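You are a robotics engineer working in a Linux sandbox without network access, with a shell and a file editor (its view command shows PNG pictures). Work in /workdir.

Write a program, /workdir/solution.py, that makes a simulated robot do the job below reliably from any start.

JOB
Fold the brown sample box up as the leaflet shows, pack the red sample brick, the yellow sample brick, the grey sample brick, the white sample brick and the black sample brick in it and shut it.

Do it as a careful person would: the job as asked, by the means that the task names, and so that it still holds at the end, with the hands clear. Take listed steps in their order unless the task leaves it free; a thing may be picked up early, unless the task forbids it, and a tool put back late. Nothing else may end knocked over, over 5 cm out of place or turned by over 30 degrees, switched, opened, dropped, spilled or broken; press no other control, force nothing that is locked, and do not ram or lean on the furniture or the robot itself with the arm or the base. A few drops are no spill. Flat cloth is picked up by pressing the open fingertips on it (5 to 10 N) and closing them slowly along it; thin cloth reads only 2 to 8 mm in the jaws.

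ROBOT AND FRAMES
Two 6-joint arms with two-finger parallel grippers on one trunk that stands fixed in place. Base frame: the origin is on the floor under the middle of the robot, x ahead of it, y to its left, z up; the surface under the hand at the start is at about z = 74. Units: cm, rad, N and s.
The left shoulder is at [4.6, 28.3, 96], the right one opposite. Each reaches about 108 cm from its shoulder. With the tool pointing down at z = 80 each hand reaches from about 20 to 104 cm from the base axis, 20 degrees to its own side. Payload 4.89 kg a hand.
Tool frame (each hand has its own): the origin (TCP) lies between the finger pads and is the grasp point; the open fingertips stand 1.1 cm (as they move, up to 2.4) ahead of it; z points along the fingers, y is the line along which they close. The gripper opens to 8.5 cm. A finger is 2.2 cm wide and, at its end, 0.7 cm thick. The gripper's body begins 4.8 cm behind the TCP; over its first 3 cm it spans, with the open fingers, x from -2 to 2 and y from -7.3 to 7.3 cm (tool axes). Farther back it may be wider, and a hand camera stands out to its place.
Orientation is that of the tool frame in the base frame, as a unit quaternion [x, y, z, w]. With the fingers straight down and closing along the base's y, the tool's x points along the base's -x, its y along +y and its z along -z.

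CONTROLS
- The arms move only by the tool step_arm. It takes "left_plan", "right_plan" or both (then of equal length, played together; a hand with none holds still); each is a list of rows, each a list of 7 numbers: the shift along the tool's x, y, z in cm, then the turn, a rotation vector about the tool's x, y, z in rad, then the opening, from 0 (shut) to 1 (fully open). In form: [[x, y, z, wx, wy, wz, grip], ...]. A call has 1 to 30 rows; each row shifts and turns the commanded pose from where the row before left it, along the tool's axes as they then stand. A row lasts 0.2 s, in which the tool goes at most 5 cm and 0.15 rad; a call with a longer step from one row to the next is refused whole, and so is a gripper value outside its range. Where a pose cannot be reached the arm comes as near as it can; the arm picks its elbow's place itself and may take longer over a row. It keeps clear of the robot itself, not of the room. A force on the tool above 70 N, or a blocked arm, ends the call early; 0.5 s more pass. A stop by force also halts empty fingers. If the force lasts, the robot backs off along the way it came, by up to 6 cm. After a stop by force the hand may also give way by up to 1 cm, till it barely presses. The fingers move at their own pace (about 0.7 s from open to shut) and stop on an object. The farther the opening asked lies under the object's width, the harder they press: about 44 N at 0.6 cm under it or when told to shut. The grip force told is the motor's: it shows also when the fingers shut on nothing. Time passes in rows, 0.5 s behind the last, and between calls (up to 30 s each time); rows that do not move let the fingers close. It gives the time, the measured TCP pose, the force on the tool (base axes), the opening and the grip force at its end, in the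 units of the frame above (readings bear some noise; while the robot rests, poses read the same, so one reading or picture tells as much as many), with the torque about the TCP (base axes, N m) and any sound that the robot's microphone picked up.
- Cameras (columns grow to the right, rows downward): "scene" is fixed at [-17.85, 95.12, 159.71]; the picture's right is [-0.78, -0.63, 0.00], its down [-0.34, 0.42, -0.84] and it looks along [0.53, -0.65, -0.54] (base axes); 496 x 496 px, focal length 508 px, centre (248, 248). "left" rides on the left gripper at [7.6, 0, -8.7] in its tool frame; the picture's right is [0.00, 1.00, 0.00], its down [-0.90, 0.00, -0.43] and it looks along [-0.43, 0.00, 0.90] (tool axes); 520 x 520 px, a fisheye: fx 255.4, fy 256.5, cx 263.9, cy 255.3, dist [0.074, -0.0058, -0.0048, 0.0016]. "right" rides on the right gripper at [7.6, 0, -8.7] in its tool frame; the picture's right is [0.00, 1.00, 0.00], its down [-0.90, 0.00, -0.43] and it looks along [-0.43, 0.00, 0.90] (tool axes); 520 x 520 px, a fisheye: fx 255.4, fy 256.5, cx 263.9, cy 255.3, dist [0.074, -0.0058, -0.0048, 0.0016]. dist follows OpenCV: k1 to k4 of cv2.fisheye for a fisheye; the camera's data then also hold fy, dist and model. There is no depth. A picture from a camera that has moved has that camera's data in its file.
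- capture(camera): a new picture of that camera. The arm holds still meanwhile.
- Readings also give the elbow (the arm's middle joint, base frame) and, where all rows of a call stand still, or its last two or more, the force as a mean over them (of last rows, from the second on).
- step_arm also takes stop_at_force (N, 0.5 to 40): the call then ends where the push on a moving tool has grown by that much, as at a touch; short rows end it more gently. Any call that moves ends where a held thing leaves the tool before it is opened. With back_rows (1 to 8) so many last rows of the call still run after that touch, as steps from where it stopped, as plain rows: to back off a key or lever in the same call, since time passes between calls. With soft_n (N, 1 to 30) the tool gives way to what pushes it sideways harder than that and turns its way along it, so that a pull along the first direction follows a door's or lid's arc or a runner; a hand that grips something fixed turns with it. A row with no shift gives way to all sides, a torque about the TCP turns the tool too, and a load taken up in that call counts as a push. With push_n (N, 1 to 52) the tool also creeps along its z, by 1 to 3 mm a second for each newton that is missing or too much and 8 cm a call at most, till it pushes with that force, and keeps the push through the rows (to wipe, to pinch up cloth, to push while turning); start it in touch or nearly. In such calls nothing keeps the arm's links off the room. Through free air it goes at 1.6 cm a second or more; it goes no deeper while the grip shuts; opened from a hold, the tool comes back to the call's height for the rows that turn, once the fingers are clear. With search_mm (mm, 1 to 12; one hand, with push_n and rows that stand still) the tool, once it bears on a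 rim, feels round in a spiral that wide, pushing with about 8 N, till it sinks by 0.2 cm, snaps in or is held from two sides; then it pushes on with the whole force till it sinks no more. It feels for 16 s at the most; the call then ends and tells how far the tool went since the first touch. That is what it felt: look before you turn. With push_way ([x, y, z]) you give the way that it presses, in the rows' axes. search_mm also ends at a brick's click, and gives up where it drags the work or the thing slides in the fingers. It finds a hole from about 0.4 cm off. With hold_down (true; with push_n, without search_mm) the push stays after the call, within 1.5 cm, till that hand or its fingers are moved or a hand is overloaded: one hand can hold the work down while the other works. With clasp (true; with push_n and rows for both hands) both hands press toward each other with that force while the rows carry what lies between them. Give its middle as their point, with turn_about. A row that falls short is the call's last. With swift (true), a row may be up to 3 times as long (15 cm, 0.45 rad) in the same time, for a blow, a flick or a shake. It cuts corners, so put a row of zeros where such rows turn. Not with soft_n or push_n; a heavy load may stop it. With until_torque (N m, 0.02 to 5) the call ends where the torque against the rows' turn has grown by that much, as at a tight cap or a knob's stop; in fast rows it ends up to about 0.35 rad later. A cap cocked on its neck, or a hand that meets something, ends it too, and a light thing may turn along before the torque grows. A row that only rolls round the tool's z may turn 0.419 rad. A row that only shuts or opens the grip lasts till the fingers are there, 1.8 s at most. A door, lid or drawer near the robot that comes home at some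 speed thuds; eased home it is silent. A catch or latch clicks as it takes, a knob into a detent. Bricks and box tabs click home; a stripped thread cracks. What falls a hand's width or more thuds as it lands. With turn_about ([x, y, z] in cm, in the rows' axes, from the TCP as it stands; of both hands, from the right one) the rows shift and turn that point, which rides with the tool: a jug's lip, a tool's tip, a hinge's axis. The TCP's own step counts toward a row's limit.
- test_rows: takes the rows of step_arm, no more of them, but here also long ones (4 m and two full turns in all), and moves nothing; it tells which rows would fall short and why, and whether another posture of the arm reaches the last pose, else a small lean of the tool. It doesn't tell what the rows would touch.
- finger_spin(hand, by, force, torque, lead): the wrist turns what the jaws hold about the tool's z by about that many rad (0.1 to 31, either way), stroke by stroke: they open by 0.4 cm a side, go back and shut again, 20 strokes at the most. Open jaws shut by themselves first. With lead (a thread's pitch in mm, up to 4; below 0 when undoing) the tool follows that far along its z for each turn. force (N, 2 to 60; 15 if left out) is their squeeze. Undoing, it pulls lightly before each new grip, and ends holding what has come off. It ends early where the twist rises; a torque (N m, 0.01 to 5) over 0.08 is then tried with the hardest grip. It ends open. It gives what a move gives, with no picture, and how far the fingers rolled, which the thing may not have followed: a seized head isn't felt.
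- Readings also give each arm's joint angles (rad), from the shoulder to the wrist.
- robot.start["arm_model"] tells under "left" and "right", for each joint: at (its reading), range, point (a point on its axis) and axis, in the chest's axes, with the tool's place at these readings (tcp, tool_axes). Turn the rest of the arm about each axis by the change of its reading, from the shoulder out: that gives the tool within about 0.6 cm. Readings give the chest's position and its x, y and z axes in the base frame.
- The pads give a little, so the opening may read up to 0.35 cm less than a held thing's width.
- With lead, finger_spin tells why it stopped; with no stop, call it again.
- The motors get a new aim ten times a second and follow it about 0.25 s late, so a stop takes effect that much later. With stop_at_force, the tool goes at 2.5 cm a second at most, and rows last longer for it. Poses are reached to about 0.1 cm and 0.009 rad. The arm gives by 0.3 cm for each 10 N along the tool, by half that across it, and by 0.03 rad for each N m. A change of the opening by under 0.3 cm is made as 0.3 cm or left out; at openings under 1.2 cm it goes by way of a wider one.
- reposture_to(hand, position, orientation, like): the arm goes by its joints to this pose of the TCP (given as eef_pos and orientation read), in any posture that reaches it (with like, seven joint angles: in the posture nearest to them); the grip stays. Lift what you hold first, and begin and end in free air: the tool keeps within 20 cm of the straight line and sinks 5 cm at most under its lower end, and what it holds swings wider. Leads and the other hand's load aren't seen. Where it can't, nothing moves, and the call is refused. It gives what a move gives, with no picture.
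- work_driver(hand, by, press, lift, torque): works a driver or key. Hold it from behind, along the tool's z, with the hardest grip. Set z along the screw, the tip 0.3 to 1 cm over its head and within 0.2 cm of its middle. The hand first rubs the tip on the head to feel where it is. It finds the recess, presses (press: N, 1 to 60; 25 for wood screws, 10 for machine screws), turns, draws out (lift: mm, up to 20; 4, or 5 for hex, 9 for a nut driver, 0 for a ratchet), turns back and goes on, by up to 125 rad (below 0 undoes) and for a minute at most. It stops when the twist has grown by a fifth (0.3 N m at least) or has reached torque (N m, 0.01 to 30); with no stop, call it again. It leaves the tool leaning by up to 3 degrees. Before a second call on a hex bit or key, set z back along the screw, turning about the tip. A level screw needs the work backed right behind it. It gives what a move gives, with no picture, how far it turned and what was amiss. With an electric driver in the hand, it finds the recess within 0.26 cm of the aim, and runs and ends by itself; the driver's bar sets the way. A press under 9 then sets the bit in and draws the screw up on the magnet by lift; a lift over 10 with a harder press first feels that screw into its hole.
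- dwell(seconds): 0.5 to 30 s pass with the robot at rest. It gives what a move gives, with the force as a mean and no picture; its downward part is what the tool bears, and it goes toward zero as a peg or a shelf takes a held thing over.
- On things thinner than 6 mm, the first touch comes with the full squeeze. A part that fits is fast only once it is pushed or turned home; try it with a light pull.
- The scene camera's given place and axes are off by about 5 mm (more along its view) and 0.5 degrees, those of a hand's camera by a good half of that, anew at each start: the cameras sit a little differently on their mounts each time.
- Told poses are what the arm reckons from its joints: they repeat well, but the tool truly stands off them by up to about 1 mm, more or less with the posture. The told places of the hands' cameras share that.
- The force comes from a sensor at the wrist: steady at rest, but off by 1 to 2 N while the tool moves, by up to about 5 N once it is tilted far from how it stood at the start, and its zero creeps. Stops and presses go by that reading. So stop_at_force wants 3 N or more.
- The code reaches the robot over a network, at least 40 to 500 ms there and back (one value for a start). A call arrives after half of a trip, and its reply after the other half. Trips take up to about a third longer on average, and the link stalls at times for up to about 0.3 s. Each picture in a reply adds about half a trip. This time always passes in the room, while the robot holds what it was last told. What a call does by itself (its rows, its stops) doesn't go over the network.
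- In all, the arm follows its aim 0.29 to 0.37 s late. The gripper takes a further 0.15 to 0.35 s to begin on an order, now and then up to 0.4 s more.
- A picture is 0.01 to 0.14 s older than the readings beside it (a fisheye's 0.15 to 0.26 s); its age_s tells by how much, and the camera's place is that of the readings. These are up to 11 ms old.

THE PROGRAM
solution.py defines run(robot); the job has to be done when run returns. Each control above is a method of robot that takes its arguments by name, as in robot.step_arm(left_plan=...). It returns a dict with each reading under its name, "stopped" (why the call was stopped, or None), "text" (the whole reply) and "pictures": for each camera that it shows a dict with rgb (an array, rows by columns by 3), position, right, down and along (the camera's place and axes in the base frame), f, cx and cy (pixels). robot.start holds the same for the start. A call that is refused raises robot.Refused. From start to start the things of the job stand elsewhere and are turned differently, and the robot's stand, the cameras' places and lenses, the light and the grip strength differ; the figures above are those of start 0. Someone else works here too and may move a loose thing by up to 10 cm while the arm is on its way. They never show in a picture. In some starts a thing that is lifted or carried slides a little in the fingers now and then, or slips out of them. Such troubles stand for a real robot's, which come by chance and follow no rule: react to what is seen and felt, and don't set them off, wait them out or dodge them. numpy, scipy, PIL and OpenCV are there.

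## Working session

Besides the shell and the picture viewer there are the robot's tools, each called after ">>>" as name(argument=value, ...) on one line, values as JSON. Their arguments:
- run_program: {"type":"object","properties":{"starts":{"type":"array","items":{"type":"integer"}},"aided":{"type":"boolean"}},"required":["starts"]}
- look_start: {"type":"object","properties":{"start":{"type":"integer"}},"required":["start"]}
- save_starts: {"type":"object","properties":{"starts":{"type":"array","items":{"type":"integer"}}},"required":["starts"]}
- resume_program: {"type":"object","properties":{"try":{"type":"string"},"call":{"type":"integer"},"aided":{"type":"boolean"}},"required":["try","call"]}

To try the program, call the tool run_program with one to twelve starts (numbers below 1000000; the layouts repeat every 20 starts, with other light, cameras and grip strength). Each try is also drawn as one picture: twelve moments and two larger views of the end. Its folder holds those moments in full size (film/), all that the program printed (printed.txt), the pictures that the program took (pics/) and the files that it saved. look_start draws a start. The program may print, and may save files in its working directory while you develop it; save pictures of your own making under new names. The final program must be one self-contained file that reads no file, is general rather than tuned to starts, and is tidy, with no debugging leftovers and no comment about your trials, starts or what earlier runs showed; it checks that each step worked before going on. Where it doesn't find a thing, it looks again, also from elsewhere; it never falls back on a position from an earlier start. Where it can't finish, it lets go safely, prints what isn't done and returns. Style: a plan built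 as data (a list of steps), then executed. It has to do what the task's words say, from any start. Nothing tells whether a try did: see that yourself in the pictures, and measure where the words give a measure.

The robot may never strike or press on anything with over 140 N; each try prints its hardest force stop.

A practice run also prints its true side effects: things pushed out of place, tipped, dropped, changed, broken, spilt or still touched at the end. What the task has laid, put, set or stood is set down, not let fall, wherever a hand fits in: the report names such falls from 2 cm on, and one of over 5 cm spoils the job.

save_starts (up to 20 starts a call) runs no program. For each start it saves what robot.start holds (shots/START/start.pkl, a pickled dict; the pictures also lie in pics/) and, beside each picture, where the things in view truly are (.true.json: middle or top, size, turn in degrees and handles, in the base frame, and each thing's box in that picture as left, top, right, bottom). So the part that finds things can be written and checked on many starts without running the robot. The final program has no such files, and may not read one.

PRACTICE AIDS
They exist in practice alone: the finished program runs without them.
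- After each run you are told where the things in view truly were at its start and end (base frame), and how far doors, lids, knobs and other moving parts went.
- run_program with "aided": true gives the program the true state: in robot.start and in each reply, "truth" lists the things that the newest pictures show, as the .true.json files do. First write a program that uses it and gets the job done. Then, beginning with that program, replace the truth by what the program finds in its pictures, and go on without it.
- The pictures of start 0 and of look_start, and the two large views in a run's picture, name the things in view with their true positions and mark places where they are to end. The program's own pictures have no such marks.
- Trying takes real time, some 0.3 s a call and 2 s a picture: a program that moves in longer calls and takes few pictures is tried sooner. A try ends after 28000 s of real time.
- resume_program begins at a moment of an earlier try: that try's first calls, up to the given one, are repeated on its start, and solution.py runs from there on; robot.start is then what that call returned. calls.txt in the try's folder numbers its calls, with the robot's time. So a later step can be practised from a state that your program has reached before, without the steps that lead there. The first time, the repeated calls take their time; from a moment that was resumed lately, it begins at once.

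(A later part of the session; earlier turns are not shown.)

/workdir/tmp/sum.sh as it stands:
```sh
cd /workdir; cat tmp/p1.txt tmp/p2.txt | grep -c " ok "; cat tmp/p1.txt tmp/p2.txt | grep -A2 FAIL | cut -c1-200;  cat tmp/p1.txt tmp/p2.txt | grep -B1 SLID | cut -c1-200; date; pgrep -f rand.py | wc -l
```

```bash
cd /workdir; cat src/d_skills.py
```

```text
# ------------------------------------------------------------------------------------ skills
# Each skill takes the hands, real or rehearsing, and works in the box's frame. A flip of 1 or -1
# chooses between the two ways round in which the jaws can stand.

MID = CARD / 2
FRONT_WALL_V = -7.07
WALL_HEIGHT = 5.0
ROLL_U = 1.5
ENTRY_U = 7.1
OVER_WALL = 4.95


def park(hands, hand):
    """Takes a hand out of the way, high up on its own side."""
    side = 1 if hand == 'left' else -1
    goal = pose(vec(44, 40 * side, 34), frame(-Z, V), hands.aims[hand].width)
    if np.linalg.norm(ROOM.to_base(goal.p) - hands.aims[hand].p) > 2:
        hands.reach(hand, goal, ROOM, heights=(24, 34, 12))


def hover(hands, hand, eye, roll, lean=np.eye(3)):
    """Puts a hand's camera at a point over the table, looking down or leaning from there by a rotation."""
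    R = lean @ turn(Z, roll) @ frame(-Z, V)
    hands.reach(hand, Pose(eye - R @ LENS, R, hands.aims[hand].width), ROOM)
    hands.grip(hand, hands.aims[hand].width, 2)


def press_floor(hands, hand, spot, away, flip=1):
    """Holds the blank down with shut fingers that lean away from the working hand."""
    R = turn(cross(Z, away), 20) @ frame(-Z, flip * cross(-Z, away))
    hands.reach(hand, pose(spot + Z * 3, R, 0))
    hands.move(hand, [pose(spot + Z * 0.7, R, 0)])
    hands.press(hand, -22 * Z, 6, hold_down=True)


def slide_blank(hands, hand, v, jaws, shift):
    """Draws the flat blank over the table under the open fingertips. It follows them only in part."""
    park(hands, OTHER[hand])
    hands.reach(hand, pose(vec(0, v, 0.85), frame(-Z, jaws), OPEN))
    hands.press(hand, -8 * Z, 6)
    hands.push(hand, -8 * Z, [shifted(hands.aim(hand), shift)], step=0.8)
    hands.rise(hand, 10)


def leaning_out(hands, side):
    """How far the top of a side wall stands out beyond its foot."""
    return max(0, 4.6 * cos(hands.scene.folds.get(SIDE[side] + ' side', 90)))


def pinch(hands, hand, point, across, thickness, width=3.2):
    """Takes hold of a standing wall from above."""
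    at = pose(point, frame(-Z, across), width)
    hands.reach(hand, shifted(at, Z * (WALL_HEIGHT + 1 - point[2])))
    if hands.move(hand, [shifted(at, Z * (WALL_HEIGHT - 1.2 - point[2]))], stop_at_force=8):
        raise Trouble('the fingers landed on the wall')
    hands.move(hand, [at] + [opened(at, 0)] * 4)
    if not hands.holds(hand, thickness):
        raise Trouble('the fingers missed the wall')


def pinch_side(hands, hand, side, flip=-1):
    pinch(hands, hand, vec(9.65 * side, 2, 0.8), flip * U, 0.3, min(7, 2.4 + 2 * leaning_out(hands, side)))


def pinch_front(hands, hand):
    pinch(hands, hand, vec(0, FRONT_WALL_V, 1.2), -V, 0.95)


def let_go(hands, hand):
    """Opens a pinch and lifts the fingers off the wall."""
    hands.settle(hand)
    hands.grip(hand, 3.2, 3)
    hands.rise(hand, 10)


def way(start, goal, spin, middle=None):
    """Places from start to goal, turning by spin; the way bends through a middle point if there is one."""
    ends = [(start.x, start.y), middle or ((start.x + goal.x) / 2, (start.y + goal.y) / 2), (goal.x, goal.y)]
    points = np.array([ends[0], ends[1], ends[1], ends[2]], float)
    spins = (0, 0, spin, spin) if middle else (0, spin / 2, spin / 2, spin)
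    stops = np.column_stack([points, start.yaw + np.array(spins)])
    return [Place(*stop) for a, b in zip(stops, stops[1:])
            for stop in np.linspace(a, b, int(np.max(np.abs(b - a) / (2.5, 2.5, 7)) + 1.999))[1:]] or [goal]


def place_under(at, grasp):
    """Where a thing lies that is held, in its own frame, at the grasp, when the hand is at a pose."""
    axes = at.R @ grasp.R.T
    return Place(*(at.p - axes @ grasp.p)[:2], np.degrees(np.arctan2(axes[1, 0], axes[0, 0])))


def carry(hands, hand, places):
    """Takes the pinched box through these places, just clear of the table, and sets it down at the last."""
    held, scene = opened(hands.to_box(hands.measured(hand)), 0), hands.scene
    rooms = [scene.room_at(place, overhang=0.8) for place in [scene.box] + places]
    hands.need_room((min(rooms[1:]) - min(0, rooms[0])) / 2)
    lifted = shifted(held, 1.3 * Z)
    try:
        with hands.carrying(hand, 'box'):
            hands.move(hand, [lifted], step=1)
            hands.settle(hand)
            hands.play({hand: [hands.to_base(lifted, place) for place in places]}, 2.6)
    finally:
        scene.box = place_under(hands.aims[hand], held)
    hands.move(hand, [held], step=1)


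def fold_side(hands, hand, side, v, flip):
    """Pries a side wall off the table by its edge, gets a finger under it and bends it over."""
    name, out, length = SIDE[side] + ' side', side * U, 4.6

    def on_wall(radius, angle, behind=0.0):
        return (vec(9.65 * side, v, MID) + out * (radius * cos(angle) + behind * sin(angle))
                + Z * (radius * sin(angle) - behind * cos(angle)))

    def finger_at(point, lean, width):
        return pose(point, turn(cross(Z, out), lean) @ frame(-Z, flip * out), width, flip)

    def finger():
        aim = hands.aim(hand)
        return tip_of(aim) + aim.R[:, 1] * flip * aim.width / 2

    def find_edge():
        """Feels for the table beside the wall, and slides in until the wall's edge stops the finger."""
        for dig in (0.07, 0.15, 0.25):
            hands.move(hand, [finger_at(edge + 0.7 * out + z * Z, 3, OPEN) for z in (1.5, 0.2)])
            hands.press(hand, -7 * Z, 8)
            table = (hands.felt_tip(hand) + hands.aim(hand).R[:, 1] * flip * OPEN / 2)[2]
            if hands.scene.folds.get(name, 0) >= 6:
                return table
            hands.move(hand, [finger_at(edge + 0.05 * out + (table - dig) * Z, 3, OPEN)], step=0.3)
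            hands.press(hand, -15 * out, 5)
            if (hands.felt_tip(hand) - edge) @ out + OPEN / 2 > -0.6:
                return table
            hands.shift(hand, [1.5 * Z])
        raise Trouble(f'the finger slides over the {name}')

    edge = on_wall(length, 0) * vec(1, 1, 0)
    hands.reach(hand, finger_at(edge + 0.7 * out + 3 * Z, 3, OPEN))
    edge[2] = find_edge()
    if hands.scene.folds.get(name, 0) < 6:
        start = finger() - on_wall(length, 0)
        hands.push(hand, -15 * out, [finger_at(start + on_wall(length, a), 3, OPEN) for a in range(4, 33, 4)])
        hands.settle(hand)
        hands.shift(hand, [1.5 * out])

    edge[2] += 0.15
    hands.move(hand, [finger_at(edge + shift, 12, 5) for shift in (0.8 * out + 1.5 * Z, 0.8 * out, 0)], step=1)
    if hands.scene.folds.get(name, 0) < 30:
        hands.press(hand, -6 * out, 4)
        start = finger() - on_wall(length, 8)
        hands.push(hand, -6 * out,
                   [finger_at(start + on_wall(length, 8 + a), 12 + 0.6 * a, 5) for a in range(4, 37, 4)])
        hands.settle(hand)

    angles = np.linspace(60, 155, 10)
    hands.move(hand, [finger_at(on_wall(3, a, MID), 33.6, 5) for a in angles], step=0.8)
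    hands.wait(6)
    hands.move(hand, [finger_at(on_wall(3, a, MID), 33.6, 5) for a in angles[::-1] + 2], step=0.8)
    hands.scene.folds[name] = 84
    hands.rise(hand, 12)


def fold_ear(hands, hand, side, end, flip=-1):
    """Sweeps an ear (end -1 at the front, 1 at the back) in with one finger and pinches it to the side wall."""
    R, inner = frame(-Z, flip * U), -flip * side

    def behind_ear(angle, lift=0.35):
        """The finger's pad when a corner of the finger bears on the ear and draws its end up off the floor."""
        radius = np.interp(angle, (0, 35, 90, 90.1, 110, 140), (3, 4.4, 4.3, 3, 3, 3.6))
        depth = radius * sin(angle) - MID * cos(angle) - 1.3 * (angle <= 90)
        along = radius * cos(angle) + MID * sin(angle) + 1.1
        return vec(side * (9.65 - depth), end * (7.2 + along), np.interp(angle, (50, 100, 135), (0.8, 0.8 + lift, 1)))

    hands.reach(hand, pose(behind_ear(-10) + side * (0.6 + leaning_out(hands, side)) * U, R, 6, inner))
    unloaded = hands.force(hand)
    for lift in (0.35, 0.8, 1.2):
        hands.move(hand, [pose(behind_ear(a, lift), R, 6, inner) for a in range(0, 121, 10)], step=0.8)
        if np.linalg.norm(hands.force(hand) - unloaded) < 4.5:
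            break
        hands.move(hand, [pose(behind_ear(a), R, 6, inner) for a in range(110, -1, -10)], step=0.8)
    else:
        raise Trouble('the ear sticks')
    for angle, gap in ((135, 0.7), (150, 0.2), (160, 0)):
        point = behind_ear(angle)
        hands.move(hand, [pose(point, R, 9.65 - abs(point[0]) + MID + gap, inner)] * 2, step=0.8)
    hands.wait(5)
    hands.settle(hand)
    apart = pose(vec(10 * side, *point[1:]), R, 4, -inner)
    hands.move(hand, [apart] * 3 + [shifted(apart, 7 * Z)], step=1.2)
    hands.scene.folds[f'{SIDE[side]} {"back" if end > 0 else "front"} ear'] = 93


def get_under(hands, hand, path, holder, lift, tilt):
    """The holder tips the box up, and sets it down again when the other hand has gone under it along the path."""
    held = hands.aim(holder)
    hands.move(holder, [pose(tip_of(held) + lift * Z, turn(U, tilt) @ held.R, 0)], step=1)
    hands.move(hand, path)
    if hands.move(holder, [held], step=1, stop_at_force=15) or not hands.holds(holder, 0.3):
        hands.move(hand, path[::-1])
        raise Trouble('the box slid in the fingers')


def roll_front(hands, hand, holder):
    """Stands the front wall up and rolls the inner wall over the ears; the holder pinches the left side wall."""
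    def finger_at(u, v, z, lean, width):
        return pose(vec(u, v, z), turn(U, lean) @ frame(-Z, -V), width, -1)

    def rolling(angle, u, lean, width=None):
        """The far finger behind the inner wall when that has turned through this angle."""
        def along(a):
            return vec(-cos(a), sin(a))

        normal = vec(sin(angle), cos(angle))
        point = vec(-7.4, MID) + 8.4 * along(angle) if angle <= 90 else (
            vec(-7.4, 4.875) + 0.65 * along(45 + angle / 2) + 3 * along(angle))
        point -= normal * (MID + max(0, 0.7 * normal @ vec(cos(lean), sin(lean))))
        return finger_at(u, *point, lean, (point[0] + 7.55) / cos(lean) if width is None else width)

    span = 7 if hands.scene.folds.get('front wall', 0) > 30 else 4.6
    hands.reach(hand, finger_at(-6, -21, 10, 42, 0))
    get_under(hands, hand, [finger_at(-6, v, 0.9, 42, 0) for v in (-19.5, -16.4)], holder, 3.2, -4)
    for group in ([(a, -6, 42, 0) for a in (15, 22, 30)],
                  [(38, -6, 40, 1.5), (46, -5.5, 40, 3), (54, -4.5, 40, 4.6), (62, -3.5, 40, 4.6)],
                  [(a, min(ROLL_U, a / 8 - 11.25), 38, np.interp(a, (62, 86, 140, 180), (4.6, span, span, 4.6)))
                   for a in (70, 78, 86, 90, *range(100, 191, 10))],
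                  [(205, ROLL_U, 33)] * 3, [(220, ROLL_U, 27)] * 3):
        hands.move(hand, [rolling(*stage) for stage in group], step=0.8)
    for lean, z in ((18, 2.6), (8, 1.6), (0, 0.55)):
        hands.move(hand, [finger_at(ROLL_U, -7.55 + 3.5 * cos(lean), z, lean, 3.5)] * 2, step=0.8)
    for width in (2.6, 1.9, 1.3, 0.6):
        hands.move(hand, [finger_at(ROLL_U, -7.55 + max(width, 0.9), 0.55, 0, width)] * 3, step=0.8)
    hands.wait(2)
    hands.move(hand, [astride_front(0.6, 1.5)] * 3)
    hands.scene.folds.update({'front wall': 89, 'wall top': 84, 'inner wall': 95})


def astride_front(z, width):
    return pose(vec(ROLL_U, FRONT_WALL_V, z), frame(-Z, -V), width)


def draw_tabs_down(hands, hand, width=0.6):
    """Squeezes the doubled front wall, which brings the tabs over their slots, and slides down it."""
    hands.move(hand, [astride_front(1.6, 1.5)] + [astride_front(1.6, width)] * 4)
    hands.move(hand, [astride_front(z, width) for z in (1.2, 0.8, 0.5, 0.2, 0, 0, 0, 0.8)], step=0.5)
    hands.move(hand, [astride_front(0.9, 3.2)] * 3 + [astride_front(8, 3.2)])


def seat_front(hands, hand, newtons=22):
    """Presses on top of the front wall to push the tabs home."""
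    hands.move(hand, [astride_front(8, 0)] * 3 + [astride_front(WALL_HEIGHT + 0.3, 0)])
    hands.press(hand, -newtons * Z, 8)
    hands.rise(hand, 8)


def lid_frame(back, lid=0.0):
    """The middle of the lid's crease, the way along the lid, and the way that its inner face looks."""
    return (vec(0, 7.4 + 4.75 * cos(back), MID + 4.75 * sin(back)),
            vec(0, cos(back + lid), sin(back + lid)), vec(0, -sin(back + lid), cos(back + lid)))


def raise_back(hands, hand, holder, side):
    """Tips the tray, gets a finger under the lid's wing and stands the back wall up with the lid."""
    R = turn(V, 45 * side) @ frame(-Z, -U)

    def behind_lid(angle):
        crease, along, inward = lid_frame(angle)
        under = 1 + min(1, angle / 45)
        back = (1.25 + under) * cos(angle) + 1.2 * sin(angle)
        return pose(crease + 8.25 * along - back * inward + side * (13 - under) * U, R, 0)

    hands.reach(hand, pose(vec(17 * side, 19, 10), R, 0))
    get_under(hands, hand, [pose(vec(u * side, 20, 0.8), R, 0) for u in (16, 12)], holder, 1.9, 9)
    hands.move(hand, [behind_lid(a) for a in (*range(15, 86, 10), 92, 98)], step=1.5)
    hands.wait(3)
    hands.move(hand, [behind_lid(a) for a in (80, 65, 50, 35)] + [shifted(behind_lid(35), 6 * side * U)], step=2.5)
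    hands.scene.folds['back wall'] = 38


def grasps(scene, name, jaws, lean=0):
    """The best poses, in a brick's frame, in which the open fingers fit round it to close along the way jaws."""
    brick = scene.bricks[name]
    span = abs(jaws @ vec(BRICK_LENGTH, brick.width, 0))
    others = brick.place.from_base(scene.raised_points(without=name, density=3))
    for height, aside, leeway in itertools.product((0.45, 1.3, 2.5), (0, 0.7, -0.7), (2.1, 1.3)):
        tip = aside * cross(Z, jaws) + (height + 1.1 * abs(sin(lean))) * Z
        shut = [pose(tip, turn(jaws, lean) @ frame(-Z, sign * jaws), span) for sign in (1, -1)]
        fingers = np.vstack([hand_spheres(opened(at, span + more)) for at in shut for more in (0, leeway)])
        if tip[2] < brick.height - 0.4 and gap(fingers, others) > 0.25:
            return [opened(at, span + leeway) for at in shut]
    return []


def lower_into_tray(hands, hand, goal, side, heights):
    """Takes a brick just over a side wall, down inside it, and along the floor to above its slot."""
    entry = shifted(goal, (ENTRY_U * side - goal.p[0]) * U)
    low = 0.4 + max((brick.height for brick in hands.scene.packed.values() if (brick.place.x - goal.p[0]) * side > 1),
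                    default=0)
    hands.reach(hand, shifted(entry, 8 * side * U + OVER_WALL * Z), heights=heights)
    hands.move(hand, [shifted(entry, z * Z) for z in (OVER_WALL, low + 2.2)], step=3)
    if hands.move(hand, [shifted(entry, low * Z)], stop_at_force=5):
        hands.shift(hand, [0.4 * Z])
    hands.shift(hand, [goal.p - entry.p], step=1.5)


def move_brick(hands, hand, name, grasp, place, side=0):
    """Takes a brick and sets it down at a place: on the table, or in the tray by way of that side."""
    scene, brick = hands.scene, hands.scene.bricks[name]
    span = abs(grasp.R[:, 1] @ vec(BRICK_LENGTH, brick.width, 0))
    park(hands, OTHER[hand])
    hands.reach(hand, shifted(grasp, (brick.height + 0.6) * Z), brick.place, room=0.1)
    if hands.move(hand, [grasp], place=brick.place, stop_at_force=8):
        raise Trouble(f'the fingers landed on something at the {name} brick')
    hands.grip(hand, span - 1.2)
    if not hands.holds(hand, span):
        raise Trouble(f'the fingers missed the {name} brick')

    tips = tip_of(opened(grasp, span))[2]
    heights = tips + vec(6 if span < BRICK_LENGTH or scene.in_tray(brick) else 2.8, 6, 10, 17, 24)
    goal = shifted(hands.to_box(hands.to_base(opened(grasp, span - 1.2), place)), abs(side) * CARD * Z)
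    del scene.bricks[name]
    try:
        with hands.carrying(hand, f'{name} brick'):
            if side:
                lower_into_tray(hands, hand, goal, side, heights)
            else:
                hands.reach(hand, shifted(goal, 2.6 * Z), heights=heights)
            hands.move(hand, [shifted(goal, (0.3 - tips) * Z)], stop_at_force=5)
    finally:
        scene.bricks[name] = brick._replace(place=place_under(hands.aims[hand], grasp))
    hands.grip(hand, span + 1, 3)
    hands.rise(hand, 8)


class Flange:
    """A wing (side -1 or 1) or the flap (side 0) of the raised lid, and a hand that comes at it aslant."""

    def __init__(self, folds, side, slant):
        crease, along, self.inward = lid_frame(folds['back wall'], folds.get('lid', 0))
        if side:
            self.hinge, self.out, beside = crease + 9.22 * side * U + 8.6 * along, side * U, along
        else:
            self.hinge, self.out, beside = crease + 13.7 * along, along, U
        self.back = cos(slant) * beside + sin(slant) * self.out
        self.R, self.lead = frame(-self.back, self.inward), 1.1 * cos(slant)

    def clamped(self, angle, width, away=0.0):
        Q = turn(cross(self.out, self.inward), angle)
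        return opened(pose(self.hinge + Q @ (2 * self.out + away * self.back), Q @ self.R, 0), width)

    def straddled(self, out, above, width):
        """One finger on either side of the lid, the upper one's corner this far out and above the crease."""
        return pose(self.hinge + (out + self.lead) * self.out + (above - width / 2) * self.inward, self.R, width)


def bend_flange(hands, hand, side, slant, peak):
    """Clamps a wing or the flap and turns it about its crease."""
    flange = Flange(hands.scene.folds, side, slant)
    hands.reach(hand, flange.clamped(0, 7.5, 4), heights=(22, 30), room=0)
    hands.move(hand, [flange.clamped(0, 7.5)] + [flange.clamped(0, 0)] * 4)
    hands.move(hand, [flange.clamped(a, 0) for a in np.linspace(0, peak, 17)[1:]])
    hands.move(hand, [flange.clamped(a, 0) for a in np.linspace(peak, 75, 8)[1:]])
    hands.move(hand, [flange.clamped(75, 3)] * 3 + [flange.clamped(a, 3, 6) for a in (75, 50, 25)])
    hands.scene.folds[SIDE[side] + ' wing' if side else 'flap'] = 0.65 * (peak - 20)


def crimp_wing(hands, hand, side, slant, width):
    """Squeezes a bent wing down towards the lid, so that it springs back no farther than square."""
    flange = Flange(hands.scene.folds, side, slant)
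    hands.reach(hand, shifted(flange.straddled(3.2, 2, 5), 2 * flange.back), heights=(0, 22, 30), room=0)
    hands.move(hand, [flange.straddled(out, above, 5) for out, above in (
        (3.2, 2), (1.7, 2.1), (0.7, 2.5), (0, 2.7), (-0.7, 2.8), (-1.4, 2.8))], step=1.5)
    hands.move(hand, [flange.straddled(*stage) for stage in [(-1.8, 2.9, 3.4)] * 2 + [(-2.3, 2.6, 3), (-2.8, 2.2, 2.6)]]
               + [flange.straddled(out, width - 0.2, width) for out in (-3.3, -3.8, -4.1, -4.1, -4.1)], step=1.5)
    hands.wait(6)
    clear = flange.straddled(3.5, 5, 6.2)
    hands.move(hand, [flange.straddled(-4.1, above, 6.2) for above in (4, 4, 5, 5)]
               + [clear, shifted(clear, 3 * flange.back)], step=1.5)
    hands.scene.folds[SIDE[side] + ' wing'] = 90


def shut_lid(hands, hand, helper):
    """One hand brings the lid over and down; the helper keeps the box from sliding, then tucks the flap in.

    The lid's slope is its angle over the level: 90 upright, 0 shut.
    """
    span, back = 6.5, hands.scene.folds['back wall']

    def leaning(lean):
        return turn(U, lean) @ frame(-Z, -V)

    def behind_lid(wall, slope, radius, lean, gap=0.0):
        crease, along, inward = lid_frame(wall, 180 - slope - wall)
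        jaws = vec(0, -cos(lean), sin(lean))
        point = crease + radius * along - (MID + gap + max(0, 0.7 * jaws @ inward)) * inward
        return pose(point - jaws * span / 2, leaning(-lean), span)

    def astride(slope):
        """One finger on the lid, the other behind the back wall."""
        crease, along, inward = lid_frame(86, 94 - slope)
        heel = vec(0, 7.85, 3.8)
        offset = crease - MID * inward - heel
        toe = offset + along * (np.sqrt((offset @ along) ** 2 - offset @ offset + span ** 2) - offset @ along)
        return pose(heel + toe / 2, leaning(-np.degrees(np.arctan2(toe[2], -toe[1]))), span)

    def tucking(slope, bend):
        """Shut fingers on the flap, above the front wall, when the flap is bent this far."""
        crease, along, _ = lid_frame(86, 94 - slope)
        crease, hang = crease + 13.7 * along, slope + 90 - bend
        down, outward, jaws = vec(0, -sin(hang), -cos(hang)), vec(0, -cos(hang), sin(hang)), vec(0, cos(55), sin(55))
        radius = min(2.9, (crease[2] - 6.45) / cos(hang)) if hang < 57 else 2.9
        return pose(crease + radius * down + MID * outward + 0.7 * np.clip(4 * jaws @ outward, -1, 1) * jaws,
                    leaning(55), 0)

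    def in_front(v, z):
        return pose(vec(0, v, z), leaning(55), 0)

    hands.reach(helper, in_front(-10, 3), heights=(12, 24))
    hands.move(helper, [in_front(-8, 3)])
    first = behind_lid(back - 5, 185 - back, 12, 50, 1)
    hands.reach(hand, shifted(first, 5 * V), heights=(22, 30), room=0)
    hands.move(hand, [first] + [behind_lid(wall, 180 - wall, 12 - 7 * part, 50 + 10 * part) for wall, part in zip(
        np.linspace(back, 90, 8), np.linspace(0, 1, 8))], step=1.5)
    hands.move(hand, [behind_lid(90, *stage) for stage in (
        (80, 5.2, 58), (70, 5.4, 55), (60, 5.6, 52), (50, 5.9, 48), (42, 6.1, 43))], step=1.5)
    hands.move(hand, [astride(slope) for slope in (35, 29, 24)], step=1.5)
    hands.move(helper, [in_front(-11, 4), in_front(-11, tip_of(tucking(22, 45))[2] + 1)]
               + [tucking(22, bend) for bend in np.linspace(45, 108, 7)], step=1.5)
    for slopes in ((20, 18), (15, 12), (10, 8)):
        hands.move_both({hand: [astride(s) for s in slopes], helper: [tucking(s, 108) for s in slopes]}, 1.5)
    hands.move(helper, [in_front(-10, 6.5), in_front(-10, 8)], step=1.5)
    jammed = hands.move(hand, [astride(slope) for slope in (6, 3, 1)], stop_at_force=12)
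    if not jammed:
        hands.move(helper, [in_front(-4.5, 8)])
        hands.move(helper, [in_front(-4.5, 5.4)], stop_at_force=15)
        hands.wait(3)
        hands.move(helper, [in_front(-5.5, 8), in_front(-10, 9)], step=1.5)
    hands.shift(hand, [vec(0, 0.3 * min(lift, 2), lift) for lift in (0.5, 0.9, 1.7, 3, 8)], step=1.5)
    hands.scene.folds.update({'back wall': 87, 'lid': 91, 'flap': 88})
```

```bash
cd /workdir; head -c 29000 src/e_job.py
```

```text
# ------------------------------------------------------------- rehearsals of whole stages, for planning

def with_way_back(skill):
    """A skill after which its hand has to be free to go away."""
    @functools.wraps(skill)
    def checked(hands, hand, *arguments):
        skill(hands, hand, *arguments)
        if not hands.rehearse(park, hand):
            raise Trouble('a dead end')
    return checked


def start_side(hands, side, holder, v, swing, flip):
    """Folds a side wall wherever the blank lies."""
    press_floor(hands, holder, vec(-3 * side, v, 0), turn(Z, swing) @ (-side * U))
    fold_side(hands, OTHER[holder], side, v, flip)


def move_blank(hands, hand, side, flip, places):
    park(hands, OTHER[hand])
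    pinch_side(hands, hand, side, flip)
    carry(hands, hand, places)
    let_go(hands, hand)


def form_tray(hands, place, first_side):
    """All that is done with the box at the work place, up to the packing."""
    hands.scene.box = place
    if hands.scene.room_at(place) < 0:
        raise Trouble('no room for the blank')
    hands.scene.folds[SIDE[first_side] + ' side'] = 84
    start_side(hands, -first_side, SIDE[first_side], 0, 0, first_side)
    for side in (-1, 1):
        for hand in sorted(HANDS, key=lambda name: -hands.aims[name].p[2]):
            park(hands, hand)
        pinch_side(hands, SIDE[-side], -side)
        for end in (-1, 1):
            fold_ear(hands, SIDE[side], side, end)
    roll_front(hands, 'right', 'left')
    draw_tabs_down(hands, 'right')
    seat_front(hands, 'right')
    raise_back(hands, 'right', 'left', 1)


def fold_wing(hands, side, slant, width=1.85):
    if hands.scene.folds.get(SIDE[side] + ' wing', 0) < 62:
        bend_flange(hands, 'right', side, slant, 130)
    crimp_wing(hands, 'right', side, slant, width)


def work_on_lid(hands, places, side, slant):
    """Takes the box to where a wing is folded; after the right wing the lid is shut there too."""
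    if hands.scene.room_at(places[-1]) < 0:
        raise Trouble('no room for the box')
    carry(hands, 'left', places)
    fold_wing(hands, side, slant)
    if side > 0:
        bend_flange(hands, 'right', 0, 60, 115)
        park(hands, 'right')
        let_go(hands, 'left')
        shut_lid(hands, 'right', 'left')


# ----------------------------------------------------------------------------------- the job

WORK_PLACES = [Place(x, y, yaw) for x in (47, 51, 55, 59) for y in range(2, -35, -4) for yaw in (-90, -102, -114)]
WING_PLACES = {
    -1: [Place(x, y, yaw) for yaw in (180, -170) for y in (0, -6, -12, -18) for x in (55, 59, 51)],
    1: [Place(x, y, yaw) for yaw in (-150, -140) for y in (-11, -16, -21) for x in (47, 50, 53, 56)],
}
SEARCH_SPOTS = [(x, y) for y in (20, -20, 42, -42) for x in (42, 68)]
FRONT_ANGLES = {'front wall': range(0, 91, 10), 'wall top': (0, 50, 85), 'inner wall': (0, 35, 95)}
LID_ANGLES = {'back wall': range(31, 88, 8), 'lid': range(0, 95, 2)}
SLOTS = [Place(u, 0.3, 90) for u in (-6.4, -3.2, 0, 3.2, 6.4)]


class Job:
    """The steps of the job and their checks. Each raises Trouble where something is amiss."""

    def __init__(self, robot):
        self.robot, self.scene = robot, Scene()
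        self.hands = Hands(robot, self.scene)
        self.cameras = {hand: Camera() for hand in HANDS}
        self.holding = {}
        self.first_side = self.start_options = self.work_place = self.keep_out = self.slant = None

    # ---- looking

    def capture(self, hand):
        picture = self.hands.call(self.robot.capture, camera=hand)['pictures'][hand]
        return View(picture, self.cameras[hand], self.hands.spheres())

    def look(self, hand, point, heights, yaw=0.0, slants=(0,)):
        """A view of a point from above, or slanted along the yaw, or from as near to that as the hand can get."""
        aside = vec(0, 1 if hand == 'left' else -1, 0)
        rolls = sorted((yaw, yaw + 180), key=lambda roll: -sin(roll) * aside[1] - cos(roll))
        leans = [turn(turn(Z, yaw) @ V, slant) for slant in slants]
        options = [(hand, vec(*point[:2], 0) + height * lean @ Z + shift * aside, roll, lean)
                   for height in heights for shift in (0, 5, 11) for lean in leans
                   for roll in (*rolls, rolls[0] + 60, rolls[0] - 60)]
        hover(self.hands, *self.hands.choose(with_way_back(hover), options, enough=1))
        return self.capture(hand)

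    def note_bricks(self, views):
        """Takes in where the views show loose bricks, and gives their names."""
        scene, found = self.scene, {}
        for _, name, brick in sorted((seen for view in views for seen in find_bricks(view, scene)), key=lambda s: s[0]):
            if scene.ground.inside(brick.place.origin) > 0 and scene.ground.clearance(brick.place.origin) > 0:
                found[name] = brick
        scene.bricks.update(found)
        return found

    def see(self, hand, unsure=None, slants=(0,)):
        """Finds the box again; unsure names the creases that may stand at any of the angles given."""
        scene, unsure = self.scene, unsure or {}
        choices = [dict(zip(unsure, angles)) for angles in itertools.product(*unsure.values())]
        doubts = {name: 10 if name in unsure else 4 for name in (*scene.folds, *unsure)
                  if name.endswith(('side', 'wing', 'back wall', 'lid', 'flap'))}
        for heights in ((30, 38), (42, 48)):
            view = self.look(hand, np.vstack(scene.solids()).mean(0), heights, scene.box.yaw, slants)
            for search in (False, True):
                place = scene.box
                if search:
                    place = search_box([view], scene.folds, place, 14, place.yaw + np.arange(-60, 61, 3))
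                rough = search_folds(view, place, scene.folds, choices)
                place, folds, agreeing = fit_box([view], place, {**scene.folds, **rough}, doubts)
                folds.update(search_folds(view, place, folds, [rough, {name: folds[name] for name in rough}]))
                if agreeing > 20 and misfit(view, box_solids(place, folds), scene.ground) < 12:
                    scene.box = place
                    scene.folds.update({name: folds[name] for name in folds
                                        if name in unsure or name.endswith(('side', 'back wall', 'lid'))})
                    self.note_bricks([view])
                    return view
        raise Trouble('the box does not look as it should')

    def measure(self, hand, name, low, high, angles=range(0, 121, 5)):
        self.see(hand, {name: angles})
        if not low <= self.scene.folds[name] <= high:
            raise Trouble(f'the {name} stands at {self.scene.folds[name]:.0f} degrees')

    def search_for(self, name):
        """Looks from one place after another until a brick is seen."""
        for x, y in SEARCH_SPOTS:
            hand = 'left' if y > 0 else 'right'
            self.free(OTHER[hand])
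            if name in self.note_bricks([self.look(hand, (x, y), (40, 48))]):
                return
        raise Trouble(f'the {name} brick is not to be seen')

    def survey(self):
        """Finds the table, what stands on it, the blank and the bricks; the blank shows how the cameras sit."""
        scene, hands, cameras = self.scene, self.hands, list(self.cameras.values())
        first, views = [self.capture(hand) for hand in HANDS], []
        for hand in HANDS:
            hands.rise(hand, 34)
        for hand in sorted(HANDS, key=lambda name: -abs(hands.aims[name].p[1])):
            park(hands, hand)
        for hand, side in zip(HANDS, (1, -1)):
            for x, y, roll in ((52, 38, 90), (52, 10, 90), (48, 8, 0), (70, 14, 0)):
                hands.perform(hover, [(hand, vec(x, y * side, 45), roll * side * flip) for flip in (1, -1)])
                views.append(self.capture(hand))
            park(hands, hand)
        place = search_box(views, {}, Place(55, 0, 0), 45, range(0, 360, 4))
        scene.box = fit_box(views, place, {}, {}, cameras)[0]
        scene.ground = Ground(first + views, scene.solids())
        self.note_bricks(views)
        for hand in HANDS:
            for yaw in (0, 90):
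                views.append(self.look(hand, scene.box.to_base(4 * V), (30 + yaw / 15, 44), scene.box.yaw + yaw))
            park(hands, hand)
        scene.box, _, agreeing = fit_box(views, scene.box, {}, {}, cameras)
        if agreeing < 350 or max(misfit(view, scene.solids(), scene.ground) for view in views) > 25:
            raise Trouble('the views of the blank disagree')

    def check_bricks(self):
        for name in BRICKS:
            if name not in self.scene.bricks:
                self.find_brick(name)

    # ---- holding

    def release(self, hand):
        """Ends a hold, once the other hand is out of the way."""
        if hand in self.holding:
            park(self.hands, OTHER[hand])
            if self.holding.pop(hand) != 'floor':
                let_go(self.hands, hand)
            self.hands.rise(hand, 10)

    def free(self, hand):
        self.release(hand)
        park(self.hands, hand)

    def hold_side(self, side):
        """Has the hand on that side pinch the side wall, while the other one has just seen the box."""
        holder = SIDE[side]
        if self.holding.get(holder) != 'side':
            self.free(OTHER[holder])
            self.release(holder)
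            self.see(holder)
            self.holding[holder] = 'side'
            pinch_side(self.hands, holder, side)
            self.see(OTHER[holder])

    def hold_front(self):
        if self.holding.get('left') != 'front':
            self.free('right')
            self.release('left')
            self.see('left')
            self.holding['left'] = 'front'
            pinch_front(self.hands, 'left')

    def withdraw(self):
        """Sets down what is held, lets go and takes both hands away."""
        hands = self.hands
        for hand in HANDS:
            hands.settle(hand)
            if hand not in self.holding and hands.aims[hand].width < hands.opening(hand) - 0.6:
                hands.play({hand: [shifted(hands.aims[hand], Z * (TABLE - tip_of(hands.aims[hand])[2]))]}, 1,
                           stop_at_force=5)
                hands.grip(hand, hands.opening(hand) + 1)
        for hand in sorted(HANDS, key=lambda name: (name in self.holding, -hands.aims[name].p[2])):
            self.free(hand)

    # ---- making room

    def plan_start(self):
        """Chooses the side wall to begin with and the work place, and marks the space that this takes."""
        scene, hands = self.scene, self.hands
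        for hand in HANDS:
            self.free(hand)
        options = [(side, holder, v, swing, flip) for v, swing in ((0, 0), (0, 40), (0, -40), (4, 0), (-4, 0))
                   for side in (1, -1) for holder in HANDS for flip in (1, -1)]
        bricks, scene.bricks = scene.bricks, {}
        try:
            self.start_options = hands.choose(start_side, options, enough=3)
            self.first_side = side = self.start_options[0]
            places = sorted(WORK_PLACES, key=lambda at: at.distance(scene.box) + 2 * abs(at.x - 52) + abs(at.yaw + 90))
            self.work_place = hands.choose(form_tray, [(place, side) for place in places], enough=1)[0]
            start = hands.rehearse(start_side, *self.start_options)
            swept = start.swept + hands.rehearse(form_tray, self.work_place, side).swept
            for hand in sorted(HANDS, key=lambda name: name == self.start_options[1]):
                park(start, hand)
            places = start.choose(move_blank, self.carry_options(), enough=1)[-1]
        finally:
            scene.bricks = bricks
        grid, spheres = scene.ground.grid, np.vstack(swept)
        taken = grid.draw([corners for place in [scene.box] + places for corners in box_solids(place, {})])
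        taken |= grid.draw([self.work_place.to_base(np.array([(u, v, 0) for u in (-18, 18) for v in (11, 31)]))])
        for x, y, z, radius in spheres[spheres[:, 2] - spheres[:, 3] < TABLE + 2.5]:
            taken |= grid.draw([vec(x, y) + radius * np.array([(1, 1), (1, -1), (-1, 1), (-1, -1)])])
        self.keep_out = grid.distance_to(taken)

    def draw_nearer(self):
        """Slides the flat blank some way toward the right hand, which also takes it away from the leaflet."""
        scene, grid = self.scene, self.scene.ground.grid
        shift = vec(56, -16, TABLE) - scene.box.origin
        shift *= min(1, 11 / np.linalg.norm(shift))
        self.keep_out = grid.distance_to(grid.draw([np.vstack([s, s + shift]) for s in scene.solids()])) - 1.5
        self.make_room()
        self.hands.perform(slide_blank, [('right', v, jaws, shift @ scene.box.axes)
                                         for v in (5, 10) for jaws in (V, -V, U, -U)], enough=2)
        self.see('right')

    def carry_options(self):
        start, goal = self.scene.box, self.work_place
        spin = wrap(goal.yaw - start.yaw)
        ways = [way(start, goal, turning, middle)
                for middle in (None, (goal.x, goal.y), (start.x, start.y), (goal.x, goal.y - 10),
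                               (goal.x - 6, goal.y - 16))
                for turning in ([spin] if abs(spin) < 120 else [spin, spin - np.copysign(360, spin)])]
        return [(hand, self.first_side, flip, places) for places in ways
                for hand in (SIDE[self.first_side], SIDE[-self.first_side]) for flip in (-1, 1)]

    def bricks_in_the_way(self):
        grid = self.scene.ground.grid
        return [name for name, brick in self.scene.bricks.items()
                if grid.read(self.keep_out, surface([brick.corners()])).min() < 1.2]

    def find_brick(self, name):
        """Looks at a brick from close by, and for it where it is no longer there. Gives the hand that is over it."""
        scene = self.scene
        for _ in range(4):
            if name not in scene.bricks:
                self.search_for(name)
            known = scene.bricks[name].place
            hand = 'left' if known.y > 0 else 'right'
            self.free(OTHER[hand])
            self.release(hand)
            if name not in self.note_bricks([self.look(hand, known.origin, (24, 32, 42), known.yaw + 90)]):
                del scene.bricks[name]
            elif scene.bricks[name].place.distance(known) < 4:
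                return hand
        raise Trouble(f'the {name} brick is not to be found')

    def plan_move(self, hand, name, places, axes, side=0):
        """The arguments of move_brick to one of the places: with that hand if it can, and upright if it can."""
        def options(leans):
            fitting = [grasp for jaws in axes for lean in leans for grasp in grasps(self.scene, name, jaws, lean)]
            return [(mover, name, grasp, Place(place.x, place.y, place.yaw + spin), side)
                    for mover in (hand, OTHER[hand]) for place in places for grasp in fitting for spin in (0, 180)]

        others, skill = self.scene.raised_points(without=name), with_way_back(move_brick)
        try:
            return self.hands.choose(skill, options((0,)), enough=3, avoid=others)
        except Trouble:
            return self.hands.choose(skill, options(() if side else (22, -22)), avoid=others)

    def put_aside(self, name, keep_out, wish=None):
        """Moves a brick to a free spot, as near to the place wished for, or else to its own, as may be."""
        scene, grid, hand = self.scene, self.scene.ground.grid, self.find_brick(name)
        points, wish = grid.points(), wish or scene.bricks[name].place
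        free = (keep_out > 6) & (scene.ground.to_edge > 7)
        for other, brick in scene.bricks.items():
            if other != name:
                free &= np.linalg.norm(points - brick.place.origin[:2], axis=-1) > 10.5
        spots = points[free & (points[..., 0] > 32) & (np.linalg.norm(points, axis=-1) < 85)]
        spots = spots[scene.ground.clearance(np.insert(spots, 2, TABLE, axis=1)) > 10]
        costs = np.linalg.norm(spots - wish.origin[:2], axis=-1) + np.maximum(np.linalg.norm(spots, axis=-1), 72)
        costs += 30 * ((spots[:, 1] > scene.box.y) != (wish.y > scene.box.y))
        places = [Place(*spot, wish.yaw) for spot in spots[np.argsort(costs)][:600:100]]
        move_brick(self.hands, *self.plan_move(hand, name, places, (U, V)))

    def make_room(self):
        """Moves the bricks aside that lie where the blank or the hands will be."""
        for _ in range(2 * len(BRICKS)):
            for name in self.bricks_in_the_way()[:1]:
                self.put_aside(name, self.keep_out)
        if self.bricks_in_the_way():
            raise Trouble('bricks are still in the way')

    # ---- the tray

    def fold_first_side(self):
        scene = self.scene
        for _ in range(4):
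            if self.start_options is None:
                try:
                    self.plan_start()
                except Trouble:
                    self.start_options = None
                    self.draw_nearer()
                    continue
            planned = scene.box
            self.make_room()
            side, holder, v, swing, flip = self.start_options
            self.free(OTHER[holder])
            self.see(holder, {SIDE[side] + ' side': range(0, 121, 5)})
            if scene.box.near(planned, 1.5, 4) and not self.bricks_in_the_way():
                press_floor(self.hands, holder, vec(-3 * side, v, 0), turn(Z, swing) @ (-side * U))
                self.holding[holder] = 'floor'
                self.see(OTHER[holder])
                if scene.box.near(planned, 1.5, 4):
                    return fold_side(self.hands, OTHER[holder], side, v, flip)
            self.start_options = None
        raise Trouble('the blank does not stay where it was seen')

    def check_first_side(self):
        self.measure(OTHER[self.start_options[1]], SIDE[self.first_side] + ' side', 76, 100)

    def bring_to_work_place(self):
        for hand in HANDS:
            self.release(hand)
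        self.make_room()
        hand, side, flip, _ = self.hands.choose(move_blank, self.carry_options(), enough=1)
        self.free(OTHER[hand])
        self.see(hand)
        options = [option for option in self.carry_options() if option[0] == hand]
        self.holding[hand] = 'side'
        self.hands.perform(move_blank, options, enough=1)
        del self.holding[hand]
        self.see(hand)

    def check_work_place(self):
        if not self.scene.box.near(self.work_place, 2.5, 7):
            raise Trouble('the blank is not at the work place')

    def fold_second_side(self):
        side = -self.first_side
        self.make_room()
        self.free(SIDE[side])
        self.see(SIDE[-side], {SIDE[side] + ' side': range(0, 121, 5)})
        press_floor(self.hands, SIDE[-side], vec(-3 * side, 0, 0), -side * U)
        self.holding[SIDE[-side]] = 'floor'
        self.see(SIDE[side])
        fold_side(self.hands, SIDE[side], side, 0, -side)

    def check_second_side(self):
        self.measure(SIDE[-self.first_side], SIDE[-self.first_side] + ' side', 76, 100)

    def fold_ear(self, side, end):
        self.hold_side(-side)
        fold_ear(self.hands, SIDE[side], side, end)

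    def check_ear(self, side, end):
        self.measure(SIDE[side], f'{SIDE[side]} {"back" if end > 0 else "front"} ear', 70, 120, range(3, 121, 10))

    def roll_front(self):
        hands, folds = self.hands, self.scene.folds
        if 'front wall' in folds:
            self.see('right', FRONT_ANGLES)
        self.hold_side(-1)
        if folds.setdefault('front wall', 0) < 80:
            hands.clicks = 0
        roll_front(hands, 'right', 'left')
        folds.update({'left side': 90, 'right side': 90})
        for width in (0.6, 0, 0.7):
            draw_tabs_down(hands, 'right', width)
            seat_front(hands, 'right')
            if hands.clicks >= 2:
                return
            hands.move('right', [astride_front(8, 3.2)] * 3 + [astride_front(1.6, 3.2)])
        raise Trouble('the tabs did not click')

    def check_front(self):
        self.see('right')

    def raise_back(self):
        self.hold_side(-1)
        raise_back(self.hands, 'right', 'left', 1)

    def check_back(self):
        self.measure('right', 'back wall', 28, 60, range(0, 91, 4))

    # ---- packing

    def see_tray(self):
        self.release('left')
        hand = min(HANDS, key=lambda name: np.linalg.norm(self.hands.aims[name].p - self.scene.box.origin))
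        self.free(OTHER[hand])
        return self.see(hand)

    def choose_slot(self, name):
        """The side by which a brick comes in, and its slot. The row grows outward, so no brick passes over another."""
        scene = self.scene
        own = scene.side_of(scene.bricks[name])
        free = [slot for slot in SLOTS if all(brick.place is not slot for brick in scene.packed.values())]
        if not scene.packed:
            return own, SLOTS[::-own][sum(scene.side_of(brick) == own for brick in scene.bricks.values()) - 1]
        for side in (own, -own):
            open_end = list(itertools.takewhile(lambda slot: slot in free, SLOTS[::-side]))
            if open_end:
                return side, open_end[-1]
        return own, free[0]

    def plan_packing(self, name):
        """The slot for a brick and the move there."""
        scene, hand = self.scene, self.find_brick(name)
        if scene.in_tray(scene.bricks[name]):
            raise Trouble(f'the {name} brick has fallen into the tray')
        side, slot = self.choose_slot(name)
        return slot, self.plan_move(hand, name, [scene.box.locate(slot)], (U,), side)

    def pack(self, last):
        """Packs the bricks up to this one. One that can't go straight to its slot is first laid beside the box."""
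        scene, grid = self.scene, self.scene.ground.grid
        self.see_tray()
        for name in BRICKS[:BRICKS.index(last) + 1]:
            if name not in scene.packed:
                try:
                    slot, move = self.plan_packing(name)
                except Trouble:
                    if name not in scene.bricks:
                        raise
                    beside = scene.box.locate(Place(18 * self.choose_slot(name)[0], 0, 90))
                    self.put_aside(name, grid.distance_to(grid.draw(scene.solids())), beside)
                    slot, move = self.plan_packing(name)
                move_brick(self.hands, *move)
                scene.packed[name] = scene.bricks.pop(name)._replace(place=slot)

    def check_packed(self, _):
        scene, view = self.scene, self.see_tray()
        for name in list(scene.packed):
            top = scene.packed_corners(name)[4:]
            points = np.linspace(*np.linspace(top[[0, 3]], top[[1, 2]], 11)[1:-1].swapaxes(0, 1), 11)[[3, 7]]
            kinds = view.read(view.cast(points.reshape(-1, 3))[None])[1]
            if np.isin(kinds, (BRICK_KINDS[name], UNSEEN)).mean() < 0.7:
                scene.bricks[name] = scene.packed.pop(name)._replace(place=Place(*top.mean(0)[:2], scene.box.yaw + 90))
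                raise Trouble(f'the {name} brick is not in its place')

    # ---- the lid

    def place_for_wing(self, side):
        scene = self.scene
        self.hold_front()
        self.free('right')
        options = [(way(scene.box, place, wrap(place.yaw - scene.box.yaw)), side, slant)
                   for place in WING_PLACES[side] for slant in ((40, 48) if side < 0 else (52, 44))]
        places, _, self.slant = self.hands.choose(work_on_lid, options, enough=0.5)
        carry(self.hands, 'left', places)
        self.hands.press('left', -24 * Z, 5, hold_down=True)
        self.see('right')

    def fold_wing(self, side):
        self.place_for_wing(side)
        fold_wing(self.hands, side, self.slant)

    def check_wing(self, side):
        self.measure('right', SIDE[side] + ' wing', 84, 105)

    def fold_flap(self):
        if not self.holding:
            self.place_for_wing(1)
        bend_flange(self.hands, 'right', 0, 60, 115)

    def check_flap(self):
        self.measure('right', 'flap', 45, 80)

    def shut_lid(self):
        self.release('left')
        self.see('right', LID_ANGLES if 'lid' in self.scene.folds else None)
        self.scene.folds.setdefault('lid', 0)
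        park(self.hands, 'right')
        shut_lid(self.hands, 'right', 'left')

    def check_shut(self):
        self.free('left')
        self.hands.wait(3)
        self.see('right', LID_ANGLES, slants=(40, -40))
        slope = 180 - self.scene.folds['back wall'] - self.scene.folds['lid']
        if slope > 4:
            raise Trouble(f'the lid stands open by {slope:.0f} degrees')


Step = namedtuple('Step', 'name action check arguments', defaults=(None, ()))

PLAN = [
    Step('find the blank and the bricks', Job.survey, Job.check_bricks),
    Step('fold one side wall up', Job.fold_first_side, Job.check_first_side),
    Step('bring the blank in front of the robot', Job.bring_to_work_place, Job.check_work_place),
    Step('fold the other side wall up', Job.fold_second_side, Job.check_second_side),
    *[Step(f'fold the {SIDE[side]} {end_name} ear in', Job.fold_ear, Job.check_ear, (side, end))
      for side in (-1, 1) for end, end_name in ((-1, 'front'), (1, 'back'))],
    Step('fold the front wall up and over, and click its tabs home', Job.roll_front, Job.check_front),
    Step('fold the back wall up', Job.raise_back, Job.check_back),
    *[Step(f'pack the {name} brick', Job.pack, Job.check_packed, (name,)) for name in BRICKS],
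    *[Step(f'fold the {SIDE[side]} wing in', Job.fold_wing, Job.check_wing, (side,)) for side in (-1, 1)],
    Step('fold the flap in', Job.fold_flap, Job.check_flap),
    Step('shut the lid', Job.shut_lid, Job.check_shut),
    Step('take the hands away', Job.withdraw),
]


def attempt(job, step, tries=8):
    """Does a step and checks it; after a failure the hands let go and it is tried again."""
    for _ in range(tries):
        try:
            step.action(job, *step.arguments)
            if step.check:
                step.check(job, *step.arguments)
            return True
        except (Trouble, job.robot.Refused) as trouble:
            print(f'Could not {step.name}: {trouble}.')
        try:
            job.withdraw()
        except (Trouble, job.robot.Refused) as trouble:
            print(f'Could not take the hands away: {trouble}.')
    return False


def run(robot):
    job = Job(robot)
    for index, step in enumerate(PLAN):
        if not attempt(job, step):
            print('Not done: ' + '; '.join(left.name for left in PLAN[index:]) + '.')
            return
    print('The box is folded, packed and shut.')
```

```bash
cd /workdir; tail -c +29001 src/e_job.py; bash tmp/sum.sh
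```

```text
28
5067 FAIL find the blank and the bricks Trouble('the views of the blank disagree')
    [('survey', 1496)]
       far114 box(55,7,174) leaf(95,43,-84)
--
5073 FAIL fold one side wall up Trouble('the blank does not stay where it was seen')
    [('fold_first_side', 1679)]
       far99 box(43,1,172) leaf(68,22,-83) SLID SLID SLID SLID
5074 FAIL find the blank and the bricks Trouble('the arms have no room to hover')
    [('survey', 1492), ('look', 1424), ('choose', 23), ('choose', 823)]
       far113 box(87,-11,66) leaf(94,27,-100)
5064 ok (-1, 'left', 0, 40, -1) (51,-18,-90) (55,0,-180) (50,-11,-150) aside 3/0 leaf 5.5 box-leaf 3.4 sim 1082s calls 544 pics 59 cpu 42
       far109 box(78,-19,91) leaf(82,23,-101) SLID
--
5068 ok (-1, 'left', 0, 40, 1) (51,-18,-90) (55,-6,-180) (47,-11,-150) aside 4/0 leaf 3.5 box-leaf 5.4 sim 1083s calls 545 pics 60 cpu 51
       far100 box(68,-12,57) leaf(65,32,-75) SLID
--
    [('fold_first_side', 1679)]
       far99 box(43,1,172) leaf(68,22,-83) SLID SLID SLID SLID
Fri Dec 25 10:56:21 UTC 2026
4
```

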